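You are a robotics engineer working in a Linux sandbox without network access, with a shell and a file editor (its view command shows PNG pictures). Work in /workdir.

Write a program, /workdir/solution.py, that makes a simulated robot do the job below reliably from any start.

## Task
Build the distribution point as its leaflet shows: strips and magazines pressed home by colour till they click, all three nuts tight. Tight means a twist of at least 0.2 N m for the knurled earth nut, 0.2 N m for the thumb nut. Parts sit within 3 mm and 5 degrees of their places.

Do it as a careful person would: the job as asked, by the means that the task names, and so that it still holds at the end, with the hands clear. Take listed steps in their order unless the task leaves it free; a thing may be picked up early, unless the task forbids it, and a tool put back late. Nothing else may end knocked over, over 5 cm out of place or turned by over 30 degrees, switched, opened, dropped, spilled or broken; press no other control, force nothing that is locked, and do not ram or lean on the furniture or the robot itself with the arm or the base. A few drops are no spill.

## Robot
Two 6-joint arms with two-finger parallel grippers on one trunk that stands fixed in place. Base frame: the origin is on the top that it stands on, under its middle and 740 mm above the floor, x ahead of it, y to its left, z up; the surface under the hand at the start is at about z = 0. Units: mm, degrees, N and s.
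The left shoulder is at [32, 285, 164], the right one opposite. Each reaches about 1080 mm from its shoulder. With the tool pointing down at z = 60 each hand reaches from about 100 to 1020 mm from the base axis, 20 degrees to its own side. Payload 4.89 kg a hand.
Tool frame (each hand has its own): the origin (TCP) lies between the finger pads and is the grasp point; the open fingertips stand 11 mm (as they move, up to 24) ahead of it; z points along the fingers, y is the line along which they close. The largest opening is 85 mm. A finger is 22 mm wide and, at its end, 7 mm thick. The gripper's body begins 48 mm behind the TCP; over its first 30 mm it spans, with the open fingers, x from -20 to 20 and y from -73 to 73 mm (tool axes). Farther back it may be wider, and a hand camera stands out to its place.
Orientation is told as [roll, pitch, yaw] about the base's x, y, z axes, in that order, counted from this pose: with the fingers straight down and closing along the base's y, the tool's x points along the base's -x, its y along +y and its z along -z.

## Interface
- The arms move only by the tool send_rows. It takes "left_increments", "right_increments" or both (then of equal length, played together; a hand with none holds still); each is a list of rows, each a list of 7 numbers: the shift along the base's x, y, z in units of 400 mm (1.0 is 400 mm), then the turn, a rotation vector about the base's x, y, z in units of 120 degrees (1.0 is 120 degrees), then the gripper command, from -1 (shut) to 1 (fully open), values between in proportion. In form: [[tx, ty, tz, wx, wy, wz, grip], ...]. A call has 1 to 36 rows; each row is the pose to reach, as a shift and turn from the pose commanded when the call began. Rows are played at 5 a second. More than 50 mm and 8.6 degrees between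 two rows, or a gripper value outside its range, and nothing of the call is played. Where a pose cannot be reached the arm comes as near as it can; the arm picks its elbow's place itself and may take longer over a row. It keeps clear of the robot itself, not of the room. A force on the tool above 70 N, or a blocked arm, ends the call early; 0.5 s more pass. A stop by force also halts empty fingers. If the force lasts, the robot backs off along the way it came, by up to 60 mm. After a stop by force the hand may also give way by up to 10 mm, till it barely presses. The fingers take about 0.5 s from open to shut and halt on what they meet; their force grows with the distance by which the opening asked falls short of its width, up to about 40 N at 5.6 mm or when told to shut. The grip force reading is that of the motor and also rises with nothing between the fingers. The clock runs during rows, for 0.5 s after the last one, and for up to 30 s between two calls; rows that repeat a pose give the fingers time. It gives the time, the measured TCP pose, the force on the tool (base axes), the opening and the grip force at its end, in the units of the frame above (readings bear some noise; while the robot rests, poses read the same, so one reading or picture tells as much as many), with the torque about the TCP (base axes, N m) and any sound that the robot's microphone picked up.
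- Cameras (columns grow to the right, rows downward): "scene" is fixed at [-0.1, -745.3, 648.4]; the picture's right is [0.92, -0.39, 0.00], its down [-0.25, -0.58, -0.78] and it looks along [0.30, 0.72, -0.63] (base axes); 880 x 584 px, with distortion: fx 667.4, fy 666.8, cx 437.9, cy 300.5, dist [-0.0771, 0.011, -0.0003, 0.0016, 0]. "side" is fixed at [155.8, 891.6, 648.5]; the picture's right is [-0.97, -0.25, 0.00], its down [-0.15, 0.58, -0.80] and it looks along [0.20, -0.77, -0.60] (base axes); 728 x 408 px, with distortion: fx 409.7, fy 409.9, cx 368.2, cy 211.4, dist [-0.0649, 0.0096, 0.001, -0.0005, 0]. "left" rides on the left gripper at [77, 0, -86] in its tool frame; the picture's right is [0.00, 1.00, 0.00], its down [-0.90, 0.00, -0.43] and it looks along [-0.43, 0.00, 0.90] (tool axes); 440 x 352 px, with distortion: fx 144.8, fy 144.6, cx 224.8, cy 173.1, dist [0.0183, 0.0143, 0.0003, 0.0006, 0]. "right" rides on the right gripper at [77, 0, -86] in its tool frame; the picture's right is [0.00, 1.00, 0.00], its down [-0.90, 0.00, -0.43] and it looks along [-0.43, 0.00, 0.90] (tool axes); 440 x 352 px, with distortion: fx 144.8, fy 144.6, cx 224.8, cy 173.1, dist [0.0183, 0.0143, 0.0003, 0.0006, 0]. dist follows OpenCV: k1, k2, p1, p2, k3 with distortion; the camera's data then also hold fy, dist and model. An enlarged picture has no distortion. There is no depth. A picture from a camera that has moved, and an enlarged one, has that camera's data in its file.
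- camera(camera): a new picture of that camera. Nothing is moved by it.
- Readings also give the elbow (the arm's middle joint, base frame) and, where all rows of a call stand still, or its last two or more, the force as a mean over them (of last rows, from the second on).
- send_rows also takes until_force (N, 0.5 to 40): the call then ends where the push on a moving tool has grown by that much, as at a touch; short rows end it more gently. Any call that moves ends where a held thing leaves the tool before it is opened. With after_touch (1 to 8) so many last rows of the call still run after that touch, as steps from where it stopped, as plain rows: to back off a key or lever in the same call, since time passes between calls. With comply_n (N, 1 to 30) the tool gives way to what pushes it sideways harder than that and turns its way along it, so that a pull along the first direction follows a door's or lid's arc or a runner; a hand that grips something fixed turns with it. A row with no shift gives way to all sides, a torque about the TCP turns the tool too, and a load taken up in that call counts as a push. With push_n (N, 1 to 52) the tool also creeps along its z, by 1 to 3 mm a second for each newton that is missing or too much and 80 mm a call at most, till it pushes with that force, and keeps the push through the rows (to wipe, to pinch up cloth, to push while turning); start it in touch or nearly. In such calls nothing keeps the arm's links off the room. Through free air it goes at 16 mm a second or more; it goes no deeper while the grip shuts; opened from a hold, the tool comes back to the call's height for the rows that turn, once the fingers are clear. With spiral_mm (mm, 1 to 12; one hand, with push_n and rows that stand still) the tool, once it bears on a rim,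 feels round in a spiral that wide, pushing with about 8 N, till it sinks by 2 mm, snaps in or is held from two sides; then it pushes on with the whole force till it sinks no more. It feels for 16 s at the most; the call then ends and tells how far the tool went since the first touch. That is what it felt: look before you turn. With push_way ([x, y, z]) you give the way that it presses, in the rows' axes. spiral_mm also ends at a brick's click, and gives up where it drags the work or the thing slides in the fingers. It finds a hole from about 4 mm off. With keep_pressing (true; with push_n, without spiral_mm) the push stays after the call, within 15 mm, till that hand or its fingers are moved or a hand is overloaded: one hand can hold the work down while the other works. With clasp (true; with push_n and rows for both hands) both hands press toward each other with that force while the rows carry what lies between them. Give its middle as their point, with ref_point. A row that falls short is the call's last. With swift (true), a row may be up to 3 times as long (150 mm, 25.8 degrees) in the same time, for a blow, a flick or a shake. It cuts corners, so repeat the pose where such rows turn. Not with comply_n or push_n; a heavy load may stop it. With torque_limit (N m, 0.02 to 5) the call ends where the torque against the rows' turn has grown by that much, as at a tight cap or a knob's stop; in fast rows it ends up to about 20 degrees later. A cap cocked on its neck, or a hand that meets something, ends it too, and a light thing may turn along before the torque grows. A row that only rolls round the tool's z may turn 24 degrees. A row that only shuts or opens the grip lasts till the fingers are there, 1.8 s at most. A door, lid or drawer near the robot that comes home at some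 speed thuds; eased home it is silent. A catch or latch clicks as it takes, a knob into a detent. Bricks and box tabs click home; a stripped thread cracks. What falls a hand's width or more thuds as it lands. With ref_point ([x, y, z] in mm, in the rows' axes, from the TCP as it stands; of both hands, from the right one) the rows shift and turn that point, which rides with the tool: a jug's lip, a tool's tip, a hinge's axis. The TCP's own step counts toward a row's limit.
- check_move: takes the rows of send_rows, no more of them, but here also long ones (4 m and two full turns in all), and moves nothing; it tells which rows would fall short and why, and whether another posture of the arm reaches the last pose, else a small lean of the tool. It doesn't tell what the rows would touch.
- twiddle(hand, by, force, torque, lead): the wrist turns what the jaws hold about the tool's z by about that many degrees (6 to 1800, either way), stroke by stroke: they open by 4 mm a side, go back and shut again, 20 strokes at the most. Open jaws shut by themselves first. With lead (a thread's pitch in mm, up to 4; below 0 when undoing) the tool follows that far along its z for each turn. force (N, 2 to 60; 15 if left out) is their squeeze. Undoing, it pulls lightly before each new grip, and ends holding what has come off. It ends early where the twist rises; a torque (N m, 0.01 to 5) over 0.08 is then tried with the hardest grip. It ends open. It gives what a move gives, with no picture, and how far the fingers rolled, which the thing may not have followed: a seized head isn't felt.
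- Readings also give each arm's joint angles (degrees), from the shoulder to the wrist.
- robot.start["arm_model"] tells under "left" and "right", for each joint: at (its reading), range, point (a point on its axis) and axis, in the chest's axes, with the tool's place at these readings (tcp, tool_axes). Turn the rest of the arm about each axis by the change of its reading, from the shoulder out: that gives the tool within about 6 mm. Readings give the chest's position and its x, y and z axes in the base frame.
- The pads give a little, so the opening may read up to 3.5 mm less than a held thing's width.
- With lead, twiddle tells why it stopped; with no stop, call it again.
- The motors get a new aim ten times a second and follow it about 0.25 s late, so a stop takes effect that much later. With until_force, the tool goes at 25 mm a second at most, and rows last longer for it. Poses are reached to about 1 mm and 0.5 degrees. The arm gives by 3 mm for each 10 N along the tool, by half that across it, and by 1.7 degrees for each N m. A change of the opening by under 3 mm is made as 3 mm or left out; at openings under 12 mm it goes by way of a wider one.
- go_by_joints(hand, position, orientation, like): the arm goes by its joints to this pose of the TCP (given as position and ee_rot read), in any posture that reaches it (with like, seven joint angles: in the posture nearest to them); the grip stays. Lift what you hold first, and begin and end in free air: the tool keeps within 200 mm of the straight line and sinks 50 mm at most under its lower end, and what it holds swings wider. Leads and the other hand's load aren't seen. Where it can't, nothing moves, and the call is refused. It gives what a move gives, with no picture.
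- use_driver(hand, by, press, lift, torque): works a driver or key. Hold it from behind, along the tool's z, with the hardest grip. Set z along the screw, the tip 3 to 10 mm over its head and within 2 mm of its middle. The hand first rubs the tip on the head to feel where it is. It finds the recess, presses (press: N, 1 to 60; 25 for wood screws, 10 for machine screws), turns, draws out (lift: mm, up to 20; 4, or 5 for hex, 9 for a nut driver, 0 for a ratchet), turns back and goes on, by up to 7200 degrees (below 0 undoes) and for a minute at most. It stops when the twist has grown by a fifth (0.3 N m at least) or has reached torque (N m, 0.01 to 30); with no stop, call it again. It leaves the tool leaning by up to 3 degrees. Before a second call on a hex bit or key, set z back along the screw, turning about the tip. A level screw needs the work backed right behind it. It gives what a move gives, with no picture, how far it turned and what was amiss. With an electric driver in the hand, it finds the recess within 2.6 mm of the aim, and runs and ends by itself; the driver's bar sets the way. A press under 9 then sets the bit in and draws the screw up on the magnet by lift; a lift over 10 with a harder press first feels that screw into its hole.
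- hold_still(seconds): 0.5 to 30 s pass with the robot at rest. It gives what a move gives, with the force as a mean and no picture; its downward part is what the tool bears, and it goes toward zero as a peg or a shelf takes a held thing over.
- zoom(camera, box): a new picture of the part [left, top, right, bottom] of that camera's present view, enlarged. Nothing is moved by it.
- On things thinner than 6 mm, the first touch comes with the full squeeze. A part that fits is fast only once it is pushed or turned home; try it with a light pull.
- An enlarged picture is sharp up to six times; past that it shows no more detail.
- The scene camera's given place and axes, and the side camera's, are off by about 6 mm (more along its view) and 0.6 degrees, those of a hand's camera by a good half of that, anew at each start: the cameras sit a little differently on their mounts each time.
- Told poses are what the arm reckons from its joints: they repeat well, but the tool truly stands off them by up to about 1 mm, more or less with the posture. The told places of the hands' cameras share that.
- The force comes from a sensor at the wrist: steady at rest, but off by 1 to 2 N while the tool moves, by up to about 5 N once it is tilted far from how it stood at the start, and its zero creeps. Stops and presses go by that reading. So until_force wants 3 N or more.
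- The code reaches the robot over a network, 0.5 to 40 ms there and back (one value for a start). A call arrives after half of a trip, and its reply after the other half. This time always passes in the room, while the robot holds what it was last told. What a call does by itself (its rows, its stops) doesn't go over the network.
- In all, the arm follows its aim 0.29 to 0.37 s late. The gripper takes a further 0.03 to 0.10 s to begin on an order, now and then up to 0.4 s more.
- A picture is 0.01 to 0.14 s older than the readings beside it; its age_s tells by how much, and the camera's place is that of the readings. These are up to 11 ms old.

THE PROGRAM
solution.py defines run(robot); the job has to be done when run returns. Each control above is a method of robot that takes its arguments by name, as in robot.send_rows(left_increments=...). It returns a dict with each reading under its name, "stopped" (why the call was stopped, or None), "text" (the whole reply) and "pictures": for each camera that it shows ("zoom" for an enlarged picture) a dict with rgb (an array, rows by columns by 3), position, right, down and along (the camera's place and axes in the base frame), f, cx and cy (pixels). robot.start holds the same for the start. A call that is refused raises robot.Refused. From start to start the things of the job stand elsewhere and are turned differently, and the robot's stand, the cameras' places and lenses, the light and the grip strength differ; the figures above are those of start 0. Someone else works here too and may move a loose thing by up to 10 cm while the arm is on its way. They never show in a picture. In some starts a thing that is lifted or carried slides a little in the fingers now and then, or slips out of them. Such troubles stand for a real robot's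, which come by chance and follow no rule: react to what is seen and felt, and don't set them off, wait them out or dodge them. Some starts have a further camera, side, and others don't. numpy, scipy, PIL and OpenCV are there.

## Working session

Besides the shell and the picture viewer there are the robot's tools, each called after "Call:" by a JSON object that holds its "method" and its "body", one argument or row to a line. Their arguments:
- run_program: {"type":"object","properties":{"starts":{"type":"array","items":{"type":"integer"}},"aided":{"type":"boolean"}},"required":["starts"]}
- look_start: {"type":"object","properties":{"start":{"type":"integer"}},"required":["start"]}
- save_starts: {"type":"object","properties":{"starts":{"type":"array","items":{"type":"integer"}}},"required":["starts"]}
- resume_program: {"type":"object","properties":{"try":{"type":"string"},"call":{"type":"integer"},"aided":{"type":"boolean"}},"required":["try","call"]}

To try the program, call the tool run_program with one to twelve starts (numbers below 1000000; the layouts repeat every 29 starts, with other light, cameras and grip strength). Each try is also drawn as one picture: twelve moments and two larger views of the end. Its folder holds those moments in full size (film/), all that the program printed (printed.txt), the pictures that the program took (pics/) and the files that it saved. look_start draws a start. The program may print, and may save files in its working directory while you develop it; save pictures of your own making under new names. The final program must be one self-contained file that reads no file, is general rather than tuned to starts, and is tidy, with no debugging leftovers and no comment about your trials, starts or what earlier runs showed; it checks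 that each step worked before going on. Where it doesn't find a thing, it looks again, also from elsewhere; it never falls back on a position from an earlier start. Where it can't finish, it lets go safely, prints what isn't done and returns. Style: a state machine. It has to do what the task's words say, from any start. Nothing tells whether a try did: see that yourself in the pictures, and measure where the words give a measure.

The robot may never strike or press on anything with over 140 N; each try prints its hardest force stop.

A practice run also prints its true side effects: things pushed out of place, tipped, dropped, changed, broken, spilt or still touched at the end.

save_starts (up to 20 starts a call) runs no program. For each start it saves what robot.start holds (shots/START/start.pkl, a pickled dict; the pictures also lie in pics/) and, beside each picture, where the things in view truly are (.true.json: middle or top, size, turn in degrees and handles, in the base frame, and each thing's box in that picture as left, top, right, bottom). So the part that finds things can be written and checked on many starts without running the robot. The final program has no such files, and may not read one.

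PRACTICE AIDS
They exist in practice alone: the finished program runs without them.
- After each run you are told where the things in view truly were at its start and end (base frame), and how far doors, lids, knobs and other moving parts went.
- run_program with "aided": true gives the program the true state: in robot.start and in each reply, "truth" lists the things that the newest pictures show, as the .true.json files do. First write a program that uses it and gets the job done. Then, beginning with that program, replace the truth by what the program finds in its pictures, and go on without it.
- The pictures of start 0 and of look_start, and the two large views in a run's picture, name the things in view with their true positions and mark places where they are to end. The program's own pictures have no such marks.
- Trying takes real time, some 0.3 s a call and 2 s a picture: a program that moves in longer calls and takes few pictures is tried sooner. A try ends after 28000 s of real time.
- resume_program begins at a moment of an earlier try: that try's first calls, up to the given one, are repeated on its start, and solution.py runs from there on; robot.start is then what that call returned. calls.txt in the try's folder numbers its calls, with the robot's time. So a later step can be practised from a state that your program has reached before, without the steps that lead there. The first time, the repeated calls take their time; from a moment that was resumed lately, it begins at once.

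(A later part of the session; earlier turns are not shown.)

```bash
cd /workdir/dev && cat c_vision.py d_arm.py dv.py build.py x_common.py p1.py
```

```text
# ------------------------------------------------------------------------------------------------ vision

def camera_pose(picture):
    axes = np.c_[picture["right"], picture["down"], picture["along"]]
    return pose(Rotation.from_matrix(axes).as_matrix(), picture["position"])


def sample(image, pixels, smooth=cv2.INTER_LINEAR):
    """The image's values at an (m, n, 2) array of pixels."""
    return cv2.remap(image, np.ascontiguousarray(pixels, np.float32), None, smooth, borderMode=cv2.BORDER_REPLICATE)


def grid(*ranges):
    """Twists on a grid; each of the six ranges is 0, or (low, high, step)."""
    axes = [np.arange(r[0], r[1] + 1e-6, r[2]) if r else [0.0] for r in ranges]
    return np.stack(np.meshgrid(*axes, indexing="ij"), -1).reshape(-1, 6)


def twisted(start, frame, twist):
    """The pose after a twist that is given in the frame's axes and about its origin."""
    return frame @ from_twist(twist) @ inv(frame) @ start


class View:
    """An enlarged picture of a hand camera, and the ways to lay a model over it."""

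    def __init__(self, picture, mount):
        self.rgb = picture["rgb"]
        self.height, self.width = self.rgb.shape[:2]
        self.f, self.centre = picture["f"], np.array([picture["cx"], picture["cy"]])
        self.pose = camera_pose(picture) @ mount
        self.eye = self.pose[:3, 3]
        self.tone = 16 * np.sqrt(self.rgb.astype(np.float32) + 4)
        self.screens = []       # (solid, pose) of what stands in the way of the view

    def project(self, points):
        local = apply(inv(self.pose), points)
        return local[..., :2] / np.maximum(local[..., 2:], 1.0) * self.f + self.centre

    def project_twisted(self, points, frame, twists):
        """Pixels of the points for each of the twists."""
        seen = inv(self.pose) @ frame
        turns = seen[:3, :3] @ Rotation.from_rotvec(twists[:, 3:], degrees=True).as_matrix()
        local = apply(inv(frame), points).astype(np.float32) @ turns.transpose(0, 2, 1).astype(np.float32)
        local += apply(seen, twists[:, :3])[:, None].astype(np.float32)
        return local[..., :2] / local[..., 2:] * np.float32(self.f) + self.centre.astype(np.float32)

    def rays(self, pixels):
        return np.c_[(pixels - self.centre) / self.f, np.ones(len(pixels))] @ self.pose[:3, :3].T

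    def scale(self, point):
        """Pixels to a millimetre at this point."""
        return self.f / max(apply(inv(self.pose), point)[2], 1.0)

    def shows(self, points, border=0.0):
        """Which points lie in the picture with nothing known in front of them."""
        pixels = self.project(points)
        shown = ((pixels >= border) & (pixels <= np.array([self.width, self.height]) - 1 - border)).all(1)
        for solid, at in self.screens:
            shown &= solid.first_hit(apply(inv(at), points), apply(inv(at), self.eye), 1.0)[0] < 0
        return shown

    def outline(self, solid, at, border):
        """The solid's visible edge points, and the edges' normals in the picture."""
        eye = apply(inv(at), self.eye)
        points, tangents, outward = solid.edges_from(eye)
        free = solid.first_hit(points + 0.1 * (outward + unit(eye - points)), eye)[0] < 0
        points, ahead = apply(at, points[free]), apply(at, (points + 0.1 * tangents)[free])
        shown = self.shows(points, border)
        return points[shown], unit(self.project(ahead[shown]) - self.project(points[shown]))[:, ::-1] * (1, -1)

    def nearest_edges(self, pixels, normals, reach):
        """How far along each normal the picture has an edge, and how strong that is."""
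        steps = np.arange(-reach - 1, reach + 1.01, 0.5)
        lines = pixels[:, None] + steps[:, None] * normals[:, None]
        along = (normals[:, ::-1] * (1, -1))[:, None]
        profile = sum(sample(self.tone, lines + k * along, cv2.INTER_CUBIC) for k in range(-2, 3)) / 5
        slope = np.linalg.norm(profile[:, 3:] - profile[:, :-3], axis=2) / 1.5
        steps = (steps[3:] + steps[:-3]) / 2
        peaks = (slope[:, 1:-1] > slope[:, :-2]) & (slope[:, 1:-1] >= slope[:, 2:])
        merit = peaks * np.sqrt(slope[:, 1:-1]) * np.exp(-0.5 * (steps[1:-1] / (0.6 * reach)) ** 2)
        best, rows = merit.argmax(1) + 1, np.arange(len(pixels))
        before, top, after = slope[rows, best - 1], slope[rows, best], slope[rows, best + 1]
        offsets = steps[best] + 0.25 * (before - after) / np.minimum(before - 2 * top + after, -1e-6)
        return np.where(peaks.any(1), offsets, reach), np.where(peaks.any(1), top, 0.0)

    def fit(self, solid, start, frame, spread, reach=1.5, twist=(0,) * 6):
        """Fits a pose to the edges within reach (mm); spread is its uncertainty in the frame's six directions.

        Gives the pose, and the share of the solid's edges that the picture bears out.
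        """
        twist, spread, share = np.array(twist, float), np.array(spread, float), 0.0
        scale = self.scale(apply(start, solid.bounds.mean(0)))
        fine = max(1.5, 0.5 * scale)
        for window in [*np.geomspace(max(reach * scale, fine), fine, 4), fine]:
            points, normals = self.outline(solid, twisted(start, frame, twist), window + 3)
            if len(points) < 12:
                return start, 0.0
            offsets, strength = self.nearest_edges(self.project(points), normals, window)
            nudged = self.project_twisted(points, frame, np.vstack([np.zeros(6), 0.1 * np.eye(6)]))
            slopes = ((nudged[1:] - nudged[0]) * normals).sum(2).T / 0.1
            trust = np.clip((strength - 1.5) / 6, 0, 1) * 60 / len(points) / (fine / 5) ** 2
            step = np.zeros(6)
            for width in np.geomspace(window, max(window / 3, fine / 2), 4):
                weights = trust / (1 + ((offsets - slopes @ step) / width) ** 2) ** 2
                step = np.linalg.solve(slopes.T @ (slopes * weights[:, None]) + np.diag(spread ** -2.0),
                                       slopes.T @ (weights * offsets) - twist / spread ** 2)
            twist += step
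            share = np.mean((np.abs(offsets - slopes @ step) < 0.45 * fine) & (strength > 2.5))
        return twisted(start, frame, twist), share

    def search(self, solid, start, frame, spread, twists, step):
        """Like fit, but tries the most promising of the twists, which lie a step (mm) apart."""
        blur = max(0.8, 0.4 * step * self.scale(apply(start, solid.bounds.mean(0))))
        soft = cv2.GaussianBlur(self.tone, (0, 0), 0.9)
        across, down = (cv2.Sobel(soft, cv2.CV_32F, *order) / 8 for order in ((1, 0), (0, 1)))
        tensor = np.dstack([(across ** 2 - down ** 2).sum(2), (2 * across * down).sum(2)])
        field = cv2.GaussianBlur(tensor / (np.linalg.norm(tensor, axis=2, keepdims=True) + 16), (0, 0), blur)
        scores = np.zeros(len(twists))
        turns, group = np.unique(twists[:, 3:].round(3), axis=0, return_inverse=True)
        for index, turned in enumerate(turns):
            members = np.flatnonzero(group.ravel() == index)
            middle = np.r_[twists[members, :3].mean(0), turned]
            points, normals = self.outline(solid, twisted(start, frame, middle), 2)
            if len(points) >= 12:
                keep = slice(None, None, 1 + len(points) // 250)
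                wanted = np.c_[normals[keep, 0] ** 2 - normals[keep, 1] ** 2, 2 * normals[keep, 0] * normals[keep, 1]]
                found = sample(field, self.project_twisted(points[keep], frame, twists[members] - middle))
                scores[members] = (found * wanted).sum(2).mean(1)
        results = []
        for _ in range(4):
            best = twists[scores.argmax()]
            results.append(self.fit(solid, start, frame, spread, step, best))
            scores[np.abs(twists - best).max(1) < 2.5 * step] = -1
        return max(results, key=lambda result: result[1])

# -------------------------------------------------------------------------------------------------- arms

TOOL_DOWN = pose(np.diag([-1.0, 1.0, -1.0]))
FULL_OPENING = 85.3
MAX_ROWS = 36


class Trouble(Exception):
    """A step did not work out; the state machine decides what to do about it."""


def fingertip(opening):
    """How far the fingertips stand ahead of the TCP at this opening."""
    return math.sqrt(57.5 ** 2 - (opening / 2 - 5.7) ** 2) - 33.0


def hand_balls(opening):
    """Balls (x, y, z, radius) in the tool frame that cover the hand; the fingers are given as points."""
    tip, half = fingertip(opening), opening / 2
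    finger = [(x, half + y, tip - z, 0) for x in (-11, 0, 11) for y in (0, 7) for z in (0, 9, 18, 28)]
    finger += [(x, half + 13.5, tip - z, 0) for x in (-7, 7) for z in (11, 20, 30)]
    finger += [(0, half + 7, tip - 42, 13), (0, half + 22, tip - 50, 11), (0, half / 2 + 42, tip / 2 - 58, 11),
               (0, 59, -80, 13), (9, half * 0.7 + 8, tip - 62, 11), (-9, half * 0.7 + 8, tip - 62, 11), (0, 22, -80, 21)]
    body = [(0, 0, -68, 20), (0, 0, -115, 41), (0, 0, -145, 41), (84, 0, -104, 24), (55, 0, -118, 12),
            (-44, 0, -104, 20), (-44, 0, -122, 20)]
    return np.array(finger + [(x, -y, z, r) for x, y, z, r in finger] + body, float)


def hand_solid(opening):
    """What the hand hides from its own camera, in the tool frame."""
    tip, half = fingertip(opening), opening / 2
    return Solid(mirrored([(-11, 11, half, half + 7, tip - 38, tip, "~"), (-8, 8, half + 6, half + 14, tip - 38, tip - 8, "~"),
                           (-19, 19, half - 2, half + 36, -90, tip - 40, "~"), (-15, 15, half, half + 16, -90, tip - 35, "~")],
                          y=True) + [(-20, 20, -73, 73, -90, -48, "~")])


def chain(start, end, radius, count):
    return np.c_[np.linspace(start, end, count), np.full(count, radius)]


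def moved(balls, by):
    return np.c_[apply(by, balls[:, :3]), balls[:, 3]]


def ball_gap(a, b):
    return (np.linalg.norm(a[:, None, :3] - b[:, :3], axis=2) - a[:, 3:] - b[:, 3]).min()


TRUNK = np.vstack([chain((0, 0, 15), (0, 0, 55), 42, 3), chain((-75, 0, 85), (35, 0, 85), 26, 6),
                   chain((-15, 0, 100), (-250, 0, 800), 24, 24)])


class Arm:
    """One arm: its kinematics, its readings and its moves.

    A stance is (azimuth, reach, height, pitch, bend, roll): the wrist's centre in cylinder coordinates about
    the arm's column, and the three wrist angles. The right arm is treated as the left one's mirror image.
    """

    def __init__(self, robot, side):
        self.robot, self.side = robot, side
        self.mirror = np.array([1.0, 1.0 if side == "left" else -1.0, 1.0])
        model = robot.start["arm_model"][side]
        column, shoulder, _, elbow, wrist1, wrist2, wrist3 = np.array(model["point"]) * self.mirror
        across = np.array(model["axis"][1]) * self.mirror * self.mirror[1]
        self.column = column + np.array(robot.start["chest position"]) * self.mirror
        self.upper = np.linalg.norm(np.cross(elbow - shoulder, across))
        self.fore = np.linalg.norm(wrist1 - elbow)
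        self.sideways = abs((wrist2 - column) @ across)
        self.knuckle = abs((wrist3 - wrist2) @ model["axis"][5] if side == "left" else
                           (wrist3 - wrist2) * self.mirror @ model["axis"][5])
        self.tool = np.linalg.norm(np.array(model["tcp"]) * self.mirror - wrist3) + self.knuckle
        self.lens = robot.start["pictures"][side]
        self.read(robot.start)
        self.at = self.measured                 # where the tool stands when nothing pushes it
        self.grip = 1.0
        self.camera = inv(self.at) @ camera_pose(self.lens)
        self.camera[:3, 3] = (77.0, 0.0, -86.0)
        self.mount = np.eye(4)                  # how the camera truly sits against what is told of it
        self.part, self.hold = None, None       # what the fingers hold, and its pose in the tool frame

    # kinematics

    def stance(self, tool):
        x_axis, z_axis, at = (tool[:3, k] * self.mirror for k in (0, 2, 3))
        centre = at - self.tool * z_axis - self.column
        reach = math.sqrt(max(centre[0] ** 2 + centre[1] ** 2 - self.sideways ** 2, 0.0))
        azimuth = math.atan2(centre[1], centre[0]) + math.atan2(self.sideways, reach)
        out = np.array([math.cos(azimuth), math.sin(azimuth), 0.0])
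        across = np.array([-out[1], out[0], 0.0])
        knuckle = unit(np.cross(z_axis, across))
        angles = (math.atan2(knuckle @ out, knuckle[2]), math.acos(np.clip(-z_axis @ across, -1, 1)),
                  math.atan2(x_axis @ np.cross(z_axis, knuckle), -x_axis @ knuckle))
        pitch, bend, roll = np.degrees(angles)
        return np.array([wrap(math.degrees(azimuth)), reach, centre[2], wrap(pitch - 90) + 90, bend, roll])

    def _frame(self, stance):
        azimuth, pitch, bend, roll = np.radians(stance[[0, 3, 4, 5]])
        out = np.array([math.cos(azimuth), math.sin(azimuth), 0.0])
        across = np.array([-out[1], out[0], 0.0])
        knuckle = out * math.sin(pitch) + Z * math.cos(pitch)
        down = out * math.cos(pitch) - Z * math.sin(pitch)
        z_axis = down * math.sin(bend) - across * math.cos(bend)
        x_axis = (down * math.cos(bend) + across * math.sin(bend)) * -math.sin(roll) - knuckle * math.cos(roll)
        centre = self.column + stance[1] * out - self.sideways * across + stance[2] * Z
        return out, across, knuckle, x_axis, z_axis, centre

    def tool_pose(self, stance):
        x_axis, z_axis, centre = (v * self.mirror for v in self._frame(stance)[3:])
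        return pose(np.c_[x_axis, np.cross(z_axis, x_axis), z_axis], centre + self.tool * z_axis)

    def _shoulder_and_elbow(self, stance):
        pitch = math.radians(stance[3])
        out, up = stance[1] - self.knuckle * math.sin(pitch), stance[2] - self.knuckle * math.cos(pitch)
        cosine = (out ** 2 + up ** 2 - self.upper ** 2 - self.fore ** 2) / (2 * self.upper * self.fore)
        elbow = math.acos(np.clip(cosine, -1, 1))
        lead = math.atan2(self.fore * math.sin(elbow), self.upper + self.fore * math.cos(elbow))
        return math.degrees(math.atan2(out, up) - lead), math.degrees(elbow)

    def slack(self, stance):
        """Degrees to the nearest limit of the joints' useful ranges (below 0 beyond it)."""
        shoulder, elbow = self._shoulder_and_elbow(stance)
        wrist = 90 + shoulder + elbow - stance[3]
        return min(160 - abs(stance[0]), shoulder + 78, 105 - shoulder, elbow - 16, 158 - elbow, wrist + 55, 262 - wrist,
                   stance[4] - 22, 158 - stance[4], 169 - abs(stance[5]), stance[1] - 60)

    def links(self, stance):
        """Balls that cover the column with the shoulder and upper arm, the forearm, and the wrist."""
        out, across, knuckle, _, z_axis, centre = self._frame(stance)
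        lean = math.radians(self._shoulder_and_elbow(stance)[0])
        shoulder = self.column - 138 * across
        elbow = shoulder + self.upper * (out * math.sin(lean) + Z * math.cos(lean))
        wrist2 = centre - self.knuckle * knuckle
        wrist1 = wrist2 + 127 * across
        inner = [chain(self.column - 140 * Z, self.column + 10 * Z, 68, 4), chain(self.column, shoulder - 10 * across, 61, 4),
                 chain(shoulder, elbow, 52, 9), chain(elbow - 10 * across, elbow + 135 * across, 60, 4)]
        fore = [chain(elbow + 131 * across, wrist1, 42, 9)]
        wrist = [chain(wrist1 + 15 * across, wrist2, 43, 4), chain(wrist2 - 18 * knuckle, centre, 43, 4),
                 chain(centre - 18 * z_axis, centre + 75 * z_axis, 43, 3)]
        return [np.vstack(balls) * (*self.mirror, 1) for balls in (inner, fore, wrist)]

    def body(self, tool=None, opening=None):
        """Balls that cover the whole arm and its hand."""
        tool = self.at if tool is None else tool
        hand = moved(hand_balls(self.opening if opening is None else opening), tool)
        return np.vstack(self.links(self.stance(tool)) + [hand])

    # readings and moves

    def read(self, reply):
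        turned = Rotation.from_euler("xyz", reply[self.side + "_ee_rot"], degrees=True).as_matrix()
        self.measured = pose(turned, reply[self.side + "_position"]) @ TOOL_DOWN
        self.opening = reply[self.side + "_width"]
        self.force = np.array(reply.get(self.side + "_mean force", reply[self.side + "_force"]))
        self.moment = np.array(reply[self.side + "_moment"])
        self.reply = reply
        return reply

    def rows(self, path, grip):
        return [[*map(float, (p[:3, 3] - self.at[:3, 3]) / 400), *map(float, rotvec_of(p @ inv(self.at)) / 120), grip]
                for p in path]

    def send(self, path, opening=None, **options):
        """Plays one row for each pose of the path; an opening of 0 shuts the fingers with their whole force."""
        if opening is not None:
            self.grip = float(np.clip(2 * opening / FULL_OPENING - 1, -1, 1))
        reply = self.read(self.robot.send_rows(**{self.side + "_increments": self.rows(path, self.grip)}, **options))
        distance, angle = gap(path[-1], self.measured)
        self.at = self.measured if reply["stopped"] or options or distance > 2.0 or angle > 1.0 else path[-1]
        return reply

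    def line(self, goal, step=25.0):
        """Poses on the straight way to the goal, starting and ending gently."""
        twist = np.r_[goal[:3, 3] - self.at[:3, 3], rotvec_of(goal @ inv(self.at))]
        count = math.ceil(max(np.linalg.norm(twist[:3]) / step, np.linalg.norm(twist[3:]) / 6, 1e-6))
        shares = (np.arange(count + 1) + 0.5).clip(max=count) / count if count > 1 else [1.0]
        return [pose(from_twist(twist * s)[:3, :3] @ self.at[:3, :3], self.at[:3, 3] + twist[:3] * s) for s in shares]

    def follow(self, path, opening=None):
        """Goes along the path through free air and comes to rest at its end."""
        path = list(path) + [path[-1]]
        while path:
            count = 1
            while count < min(MAX_ROWS, len(path)) and gap(self.at, path[count])[1] < 165:
                count += 1
            reply = self.send(path[:count], opening)
            distance, angle = gap(path[count - 1], self.measured)
            if reply["stopped"] or distance > 6 or angle > 3:
                raise Trouble(f"the {self.side} arm did not get through: {reply['stopped'] or 'it fell short'}")
            path = path[count:]

    def slide(self, goal, opening=None, step=25.0):
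        self.follow(self.line(goal, step), opening)

    def set_fingers(self, opening):
        self.send([self.at], opening)

    def sweep(self, stances, step=42.0):
        """Poses along the stances, spaced as one row may go."""
        stances = np.array(stances)
        fine = np.vstack([np.linspace(a, b, 12, endpoint=False) for a, b in zip(stances, stances[1:])] + [stances[-1]])
        poses = [self.tool_pose(s) for s in fine]
        steps = [gap(a, b) for a, b in zip(poses, poses[1:])]
        length = np.r_[0, np.cumsum([max(distance / step, angle / 7.2, 1e-6) for distance, angle in steps])]
        count = math.ceil(length[-1])
        marks = (np.arange(count + 1) + 0.5).clip(max=count) * length[-1] / count
        return np.array([np.interp(marks, length, column) for column in fine.T]).T

    def refusal(self, path):
        """Why the robot could not play the path, or None."""
        keep = sorted({*np.linspace(0, len(path) - 1, min(len(path), 24)).round().astype(int)})
        reply = self.robot.check_move(**{self.side + "_increments": self.rows([path[i] for i in keep], self.grip)})
        return reply["text"] if "fall short" in reply["text"] and "no row" not in reply["text"] else None

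import sys,pickle,glob,json,time
sys.path.insert(0,'/workdir/dev')
from lib import *
CAM=pose(np.c_[[0,1,0],[-math.cos(math.radians(25.5)),0,-math.sin(math.radians(25.5))],[-math.sin(math.radians(25.5)),0,math.cos(math.radians(25.5))]],(77,0,-86))
def load(run,name): return pickle.load(open(f'/workdir/runs/{run}/{name}.pkl','rb'))
def dots(v,S,T,img=None,k=1,col=(255,0,255),r=0.8):
    im=cv2.resize(v.rgb[:,:,::-1],None,fx=k,fy=k,interpolation=cv2.INTER_CUBIC) if img is None else img
    P,_=v.outline(S,T,0)
    for u in (v.project(P)+0.5)*k-0.5: cv2.circle(im,(int(u[0]*16),int(u[1]*16)),int(r*16),col,-1,cv2.LINE_AA,4)
    return im
def mont(ims,cols,name='m'):
    h=max(i.shape[0] for i in ims); w=max(i.shape[1] for i in ims)
    M=np.zeros(((len(ims)+cols-1)//cols*h,cols*w,3),np.uint8)
    for k,i in enumerate(ims): M[k//cols*h:k//cols*h+i.shape[0],k%cols*w:k%cols*w+i.shape[1]]=i
    cv2.imwrite(f'/workdir/pics/{name}.png',M)
def truth(s):
    th={}
    for f in glob.glob(f'/workdir/shots/{s}/pics/*.true.json'):
        for t in json.load(open(f))['things']:
            if 'size' in t: th[(t['name'],tuple(t['centre']))]=t
    return list(th.values())
np.set_printoptions(precision=2,suppress=True,linewidth=160)
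import sys,glob,os
os.chdir('/workdir/dev')
files=sorted(glob.glob('[a-h]_*.py'))
src=''.join(open(f).read() for f in files)
open('lib.py','w').write(src)
if len(sys.argv)>1:
    extra=''.join(open(f).read() for f in sys.argv[1:] if f!='final')
    open('../solution.py','w').write(src+extra)

import pickle, time
def down(x,y,z,yaw): return shift(x,y,z)@turn(Z,yaw)@TOOL_DOWN
def rep(A,tag,r=None,t0=None):
    r=A.reply if r is None else r
    txt=r['text']
    extra=[l for l in txt.split('\n') if not l.startswith(('left_','right_','chest','time_s'))]
    print(tag,'t',r['time_s'],'p',A.measured[:3,3].round(1),'rot',r[A.side+'_ee_rot'],'F',A.force,'M',A.moment,'w',A.opening,r[A.side+'_finger_force'],'|',' / '.join(extra),flush=True)
def snap(A,name,box=(170,130,280,218)):
    p=A.robot.zoom(camera=A.side,box=list(box))['pictures']['zoom']
    cv2.imwrite(name+'.png',p['rgb'][:,:,::-1]); pickle.dump(p,open(name+'.pkl','wb'))
def setup(robot,start=0):
    now=robot.start
    robot.start=pickle.load(open(f'/workdir/shots/{start}/start.pkl','rb'))
    L,R=Arm(robot,'left'),Arm(robot,'right')
    for A in (L,R):
        if A.side+'_position' in now: A.read(now); A.at=A.measured
    return L,R
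def over(A,x,y,z,yaw,hi=150,opening=None):
    p=A.at.copy(); 
    if p[2,3]<hi-1: p[2,3]=hi; A.slide(p)
    A.slide(down(x,y,max(hi,z),yaw),opening,step=45)
    if z<hi: A.slide(down(x,y,z,yaw))
def pick(A,x,y,z,yaw,opening):
    over(A,x,y,z,yaw,opening=opening); rep(A,'at pick'); A.set_fingers(0); rep(A,'shut')
def resume(robot):
    L,R=setup(robot)
    R.read(robot.hold_still(seconds=0.5)); R.at=R.measured; L.read(R.reply); L.at=L.measured
    for A in (L,R): A.grip=-1 if A.reply[A.side+'_finger_force']>10 else 2*A.opening/85.3-1
    return L,R
def press(A,tag,x,y,z0,z1,yaw,forces=(10,20,30,40)):
    A.send([down(x,y,z,yaw) for z in np.linspace(z0,z1,6)],until_force=5); rep(A,tag+' touch'); snap(A,tag+'_touch',(150,110,300,230))
    for f in forces:
        A.send([A.at]*4,push_n=f); rep(A,tag+' push %d'%f)
    snap(A,tag+'_pushed',(150,110,300,230))
def grab(A,x,y,z,yaw,opening):
    for k in range(3):
        pick(A,x,y,z,yaw,opening)
        snap(A,'grab%d_%d'%(x,k))
        for dz in (5,15,40,100):
            A.send([down(x,y,z+dz,yaw)]*2 if dz<50 else A.line(down(x,y,z+dz,yaw))); rep(A,'lift %d'%dz)
            if A.reply['stopped']: break
        else: return
class Logged:
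    def __init__(s,robot): s._r=robot; s.start=robot.start; s.Refused=robot.Refused; s._f=open('log.txt','w'); s._n=0
    def __getattr__(s,name):
        def call(**kw):
            t=time.time(); r=getattr(s._r,name)(**kw); s._n+=1
            args={k:(f"{len(v)} rows, last {np.round(np.array(v[-1])*([400]*3+[120]*3+[1]),2).tolist()}" if k.endswith('increments') else v) for k,v in kw.items()}
            side='left' if ('left_increments' in kw or kw.get('hand')=='left') else 'right'
            other='right' if side=='left' else 'left'
            lines=[l for l in r['text'].split('\n') if not l.startswith(('chest',other+'_',side+'_elbow',side+' joints allow'))]
            s._f.write(f"#{s._n} {name} {args} real {time.time()-t:.1f}\n    "+'; '.join(lines).replace(side+'_','')[:900]+'\n'); s._f.flush()
            return r
        return call
from dv import *
from scipy.optimize import least_squares
def lines(h=42.6,ti=1.2,to=6.6,base=-26.5,tip=11,xf=10.8,cz=8.5,kx=-9.0):
    out=[]
    for s in(1,-1):
        out+=[((11,s*(h+to),base+1),(11,s*(h+to),tip-7)),((11,s*(h+ti),base+1),(11,s*(h+ti),tip-7)),
                ((11,s*(h+2),base),(11,s*(h+6),base)),((-xf,s*h,base+5),(-xf,s*h,tip-7)),((-4,s*h,tip),(4,s*h,tip)),
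                ((10,s*(h+1.5),cz),(10,s*(h+5.5),cz))]
    return out
def pads(**k): return Solid([(0,1,0,1,-20,-19,'~')],lines=lines(**k))
starts=[1,2,3,4,7,8,11,13,15,18,22,26]
if __name__=='__main__':
    ims=[]; par=dict(ti=1.2,to=6.6,base=-26.5,xf=10.8,cz=8.5); M={}
    for it in range(3):
        S=pads(**par); data=[]
        for s in starts:
            for side in('left','right'):
                p=load(f'015_start{s}',side+'_f'); v=View(p,np.eye(4)); T=v.pose@inv(CAM); fr=T@CAM
                P,q=v.search(S,T,fr,(4,4,6,.4,.4,.4),grid((-7,7,1),(-7,7,1),(-12,12,1.5),0,0,0),1.0)
                m=inv(v.pose)@T@inv(P)@v.pose; M[s,side]=m
                obs=[]
                for n in('_fl','_fr'):
                    w=View(load(f'015_start{s}',side+n),m); W=apply(T,S.points); ok=w.shows(W,8); u=w.project(W)
                    nn=unit(w.project(apply(T,S.points+.1*S.tangents))-u)[:,::-1]*(1,-1)
                    o,st=w.nearest_edges(u[ok],nn[ok],4); idx=np.flatnonzero(ok)[st>2.5]
                    obs.append((w,idx,(u[ok]+o[:,None]*nn[ok])[st>2.5],nn[idx]))
                data.append((T,fr,obs,s,side,q))
                if it==2 and len(ims)<12: ims.append(dots(v,S,P))
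        keys=list(par)
        def res(x):
            pts=np.vstack([np.linspace(a,b,12) for a,b in np.array(lines(**dict(zip(keys,x))),float)]); r=[]
            for k,(T,fr,obs,*_) in enumerate(data):
                W=apply(twisted(T,fr,x[len(keys)+6*k:len(keys)+6*k+6]),pts)
                for w,idx,u,n in obs: r.append(((w.project(W[idx])-u)*n).sum(1))
            return np.concatenate(r)
        o=least_squares(res,np.r_[list(par.values()),np.zeros(6*len(data))],loss='soft_l1',f_scale=0.3,max_nfev=6)
        par=dict(zip(keys,o.x)); print({k:round(float(x),2) for k,x in par.items()},np.median(abs(o.fun)))
    D=o.x[len(keys):].reshape(-1,6); A=[]
    for d,(T,fr,obs,s,side,q) in zip(D,data):
        print(s,side,to_twist(M[s,side]),round(q,2),'6x change',d,'at pad',(apply(from_twist(d),apply(inv(CAM),[0,0,0]))-apply(inv(CAM),[0,0,0])))
        A.append(to_twist(M[s,side]@inv(from_twist(d))))
    print(np.mean(A,0),np.std(A,0))
    pickle.dump(M,open('mounts.pkl','wb')); mont(ims,4)
```

```bash
cd /workdir && head -c 5000 layouts.txt; echo; cat dev/x7.py; ls runs/015_start1 runs/015_start1/pics | head -60; cat shots/1/pics/*scene*.true.json | head -c 2500
```

```text
==  0 ['scene', 'side', 'left', 'right'] [530, 187, 380] [513, -282, 272] 144.8 (352, 440, 3) [  -0. -745.  648.] 667.4 (584, 880, 3)
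    magazine (201,-259 y9)(250,-378 y160 T90)(295,-198 y12); grommet (413,-28 y-111)(428,-139 y-69); cover (280,391 y147); case (280,115 y-90); leaflet (588,117 y-90); bar (351,-311 y-60); nut (445,23 y-93); strip (124,-95 y31 T90)(254,-92 y-90)(329,-95 y-98); nut (420,85 y-108)(445,139 y150)
==  1 ['scene', 'side', 'left', 'right'] [583, 175, 293] [653, -282, 292] 144.8 (352, 440, 3) [ 478. -832.  684.] 609.7 (584, 880, 3)
    magazine (227,-261 y10)(377,-294 y-5)(387,-437 y-150 T90); grommet (133,36 y124)(496,-134 y-36); cover (283,363 y-141); case (312,66 y-96); leaflet (631,94 y-90); bar (419,-240 y23); nut (474,-55 y70); strip (155,-186 y169 T90)(261,-141 y-98)(419,-138 y-78); nut (470,42 y-123)(472,213 y-125)
==  2 ['scene', 'side', 'left', 'right'] [545, 135, 284] [553, -494, 286] 144.8 (352, 440, 3) [ 376. -576. 1013.] 620.6 (584, 880, 3)
    magazine (198,-212 y-3)(300,-388 y-12 T90)(328,-290 y2); grommet (487,-21 y75)(568,-286 y8); cover (306,380 y23); case (304,94 y-103); leaflet (626,65 y-90); bar (431,-392 y-28); nut (339,-73 y-101); strip (229,-119 y93 T90)(315,-185 y-101)(401,-182 y-101); nut (489,167 y-28)(490,48 y-179)
==  3 ['scene', 'side', 'left', 'right'] [388, -20, 374] [470, -447, 363] 144.8 (352, 440, 3) [298. 623. 813.] 745.3 (584, 880, 3)
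    magazine (236,-449 y22 T90)(316,-368 y-2)(449,-369 y157 T90); grommet (235,-176 y70)(493,-132 y-124); cover (236,231 y156); case (330,-35 y-90); leaflet (626,-35 y-90); bar (205,-338 y124); nut (389,-205 y71); strip (136,-146 y-179 T90)(317,-257 y-102)(441,-261 y-6 T90); nut (461,65 y56)(468,-63 y123)
==  4 ['scene', 'side', 'left', 'right'] [466, 94, 367] [509, -394, 335] 144.8 (352, 440, 3) [  21.   85. 1168.] 690.1 (584, 880, 3)
    magazine (301,-299 y6)(317,-235 y7)(419,-393 y-80 T90); grommet (355,-147 y-11)(455,-249 y-153); cover (359,358 y-117); case (319,78 y-94); leaflet (629,64 y-91); bar (178,-295 y-147); nut (477,-75 y62); strip (119,-62 y91 T90)(229,-111 y21 T90)(416,-131 y-75); nut (473,148 y-105)(491,-2 y-83)
==  5 ['scene', 'side', 'left', 'right'] [542, 146, 369] [526, -280, 331] 144.8 (352, 440, 3) [149. 884. 677.] 558.3 (584, 880, 3)
    magazine (161,-265 y7)(256,-188 y2)(308,-370 y-108 T90); grommet (375,-312 y-163)(404,-59 y-71); cover (284,390 y66); case (260,115 y-92); leaflet (578,84 y-91); bar (403,-154 y-63); nut (399,13 y74); strip (151,-90 y-177 T90)(256,-85 y-79)(344,-107 y-88); nut (400,193 y-130)(407,109 y107)
==  6 ['scene', 'side', 'left', 'right'] [561, -20, 312] [480, -396, 306] 144.8 (352, 440, 3) [ -341. -1040.   883.] 745.3 (584, 880, 3)
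    magazine (269,-467 y175 T90)(301,-402 y10)(318,-334 y3); grommet (494,-353 y-150)(553,-359 y-180); cover (332,253 y179); case (321,-44 y-92); leaflet (625,6 y-92); bar (75,-71 y43); nut (470,-78 y-106); strip (149,-179 y-94)(344,-230 y-97)(399,-242 y-100); nut (338,109 y-2)(477,8 y-47)
==  7 ['scene', 'side', 'left', 'right'] [612, 55, 283] [653, -282, 283] 144.8 (352, 440, 3) [381. 785. 750.] 660.8 (584, 880, 3)
    magazine (245,-333 y14)(285,-445 y-70 T90)(407,-274 y31); grommet (152,2 y70)(473,125 y-116); cover (274,382 y-174); case (330,65 y-90); leaflet (631,73 y-89); bar (126,-261 y-167); nut (477,-49 y87); strip (165,-158 y90 T90)(275,-180 y141 T90)(444,-113 y164 T90); nut (477,187 y-153)(481,62 y76)
==  8 ['scene', 'side', 'left', 'right'] [536, 164, 357] [569, -370, 274] 144.8 (352, 440, 3) [ -92.  315. 1453.] 745.3 (584, 880, 3)
    magazine (208,-323 y0 T90)(285,-257 y13)(424,-413 y13 T90); grommet (85,-42 y122)(528,-258 y-42); cover (295,373 y-89); case (281,104 y59); leaflet (626,65 y-90); bar (411,-272 y143); nut (463,-40 y-101); strip (243,-141 y-85)(294,-151 y-81)(414,-146 y2 T90); nut (484,146 y-47)(485,55 y101)
==  9 ['scene', 'side', 'left', 'right'] [625, 176, 299] [588, -258, 283] 144.8 (352, 440, 3) [-332. -743. 1595.] 745.3 (584, 880, 3)
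    magazine (273,-278 y0)(311,-433 y84 T90)(384,-326 y0); grommet (475,-42 y-6)(479,-334 y-37); cover (358,356 y136); case (323,86 y-91); leaflet (619,70 y-89); bar (472,20 y46); nut (470,-109 y-133); strip (217,-107 y141 T90)(311,-138 y-97)(366,-122 y-79); nut (457,169 y-116)(477,88 y86)
==  10 ['scene', 'side', 'left', 'right'] [502, 250, 350] [632, -234, 307] 144.8 (352, 440, 3) [ 71. 867. 664.] 562.4 (584, 880, 3)
    magazine (244,-353 y-47 T90)(262,-187 y4)(279,-232 y0); grommet (379,-51 y155)(432,-176 y151); cover (323,402 y-127); case (216,117 y160); leaflet (576,115 y-90); bar (412,-128 y-165); nut (409,68 y14); strip (144,-118 y-112)(275,-89 y-93)(329,-91 y-83); nut (407,-5 y-170)(444,201 y68)
?? 11 {'name': 'white kit box right lid wing', 'centre': [258.0, -920.0, 1.0], 'handles': [[275.0, -907.0, 1.0]], 'moves': 'turns', 'axis': [0.0, -1.0, 0.0], 'pivot': [238.0, -923.0, 1.0], 'now': 0.0, 'shut_open': [90.0, 0.0]}
?? 11 {'name': 'white kit box right lid wing', 'cent
def keep(A,name,box):
    p=A.robot.zoom(camera=A.side,box=list(box))['pictures']['zoom']
    p['reading']={k:v for k,v in A.reply.items() if k not in('pictures','arm_model')}
    cv2.imwrite(name+'.png',p['rgb'][:,:,::-1]); pickle.dump(p,open(name+'.pkl','wb'))
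def run(robot):
    t=time.time()
    pickle.dump(robot.start,open('start.pkl','wb'))
    robot=Logged(robot)
    L,R=Arm(robot,'left'),Arm(robot,'right')
    for A in (L,R):
        p=A.at.copy(); p[2,3]=414; A.slide(p,step=45)
    L.slide(down(347,600,414,0),step=45)
    def fingers(A):
        keep(A,A.side+'_f',(135,150,315,294)); keep(A,A.side+'_fl',(125,185,199,244)); keep(A,A.side+'_fr',(251,185,325,244))
    for y in (-900,-650,-400,-150):
        R.slide(down(347,y,414,0),step=45); keep(R,'s%d'%y,(103,0,347,195))
    fingers(R)
    R.slide(down(347,-600,414,0),step=45)
    for y in (350,100):
        L.slide(down(347,y,414,0),step=45); keep(L,'s%d'%y,(103,0,347,195))
    fingers(L)
    print('real',t,time.time()-t)
runs/015_start1:
calls.txt
film
film.png
left_f.pkl
left_f.png
left_fl.pkl
left_fl.png
left_fr.pkl
left_fr.png
log.txt
pics
printed.txt
right_f.pkl
right_f.png
right_fl.pkl
right_fl.png
right_fr.pkl
right_fr.png
s-150.pkl
s-150.png
s-400.pkl
s-400.png
s-650.pkl
s-650.png
s-900.pkl
s-900.png
s100.pkl
s100.png
s350.pkl
s350.png
solution.py
start.pkl

runs/015_start1/pics:
000_left.json
000_left.png
000_right.json
000_right.png
000_scene.json
000_scene.png
000_side.json
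000_side.png
006_zoom.json
006_zoom.png
009_zoom.json
009_zoom.png
011_zoom.json
011_zoom.png
013_zoom.json
013_zoom.png
014_zoom.json
014_zoom.png
015_zoom.json
015_zoom.png
016_zoom.json
016_zoom.png
020_zoom.json
020_zoom.png
022_zoom.json
{"time_s": 0.0, "things": [{"name": "distribution case", "centre": [312.0, 66.0, 49.0], "size": [212.0, 188.0, 98.0], "yaw": -96.0, "tilt": 0, "foot_top_z": [0.0, 98.0], "box": [346, 173, 473, 286]}, {"name": "cable grommet", "centre": [496.0, -134.0, 10.0], "size": [32.0, 15.0, 19.0], "yaw": -36.0, "tilt": 0, "foot_top_z": [0.0, 19.0], "box": [495, 310, 518, 332]}, {"name": "cable grommet", "centre": [133.0, 36.0, 10.0], "size": [32.0, 15.0, 19.0], "yaw": 124.0, "tilt": 0, "foot_top_z": [0.0, 19.0], "box": [309, 232, 323, 251]}, {"name": "earth bar", "centre": [419.0, -240.0, 6.0], "size": [72.0, 14.0, 12.0], "yaw": 23.0, "tilt": 0, "foot_top_z": [0.0, 12.0], "box": [427, 357, 477, 379]}, {"name": "case cover", "centre": [283.0, 363.0, 38.0], "size": [212.0, 188.0, 76.0], "yaw": -141.0, "tilt": 0, "foot_top_z": [0.0, 76.0], "box": [358, 114, 485, 195]}, {"name": "terminal strip", "centre": [419.0, -138.0, 16.0], "size": [124.0, 20.0, 32.0], "yaw": -78.0, "tilt": 0, "foot_top_z": [0.0, 32.0], "box": [448, 287, 470, 352]}, {"name": "arrester magazine", "centre": [377.0, -294.0, 14.0], "size": [116.0, 22.0, 28.0], "yaw": -5.0, "tilt": 0, "foot_top_z": [0.0, 28.0], "box": [376, 372, 460, 409]}, {"name": "terminal strip", "centre": [155.0, -186.0, 10.0], "size": [124.0, 20.0, 32.0], "yaw": 169.0, "tilt": 90, "foot_top_z": [0.0, 20.0], "box": [252, 308, 328, 345]}, {"name": "arrester magazine", "centre": [227.0, -261.0, 14.0], "size": [116.0, 22.0, 28.0], "yaw": 10.0, "tilt": 0, "foot_top_z": [0.0, 28.0], "box": [281, 350, 362, 376]}, {"name":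 "terminal strip", "centre": [261.0, -141.0, 16.0], "size": [124.0, 20.0, 32.0], "yaw": -98.0, "tilt": 0, "foot_top_z": [0.0, 32.0], "box": [341, 281, 381, 343]}, {"name": "arrester magazine", "centre": [387.0, -437.0, 11.0], "size": [116.0, 22.0, 28.0], "yaw": -150.0, "tilt": 90, "foot_top_z": [0.0, 22.0], "box": [361, 451, 456, 509]}, {"name": "knurled earth nut", "centre": [474.0, -55.0, 8.0], "size": [26.0, 26.0, 16.0], "yaw": 70.0, "tilt": 0, "foot_top_z": [0.0, 16.0], "box": [488, 280, 504, 295]}, {"name": "thumb nut", "centre": [472.0, 213.0, 8.0], "size": [26.0, 26.0, 16.0], "yaw": -125.0, "tilt": 0, "foot_top_z": [0.0, 16.0], "box": [495, 195, 509, 207]}, {"name": "thumb nut", "centre": [470.0, 42.0, 8.0], "size": [26.0, 26.0, 16.0], "yaw": -123.0, "tilt": 0, "foot_top_z": [0.0, 16.0], "box": [489, 246, 504, 260]}, {"name": "distribution point leaflet", "centre": [631.0, 94.0, 133.0], "size": [420.0, 193.0, 265.0]
```

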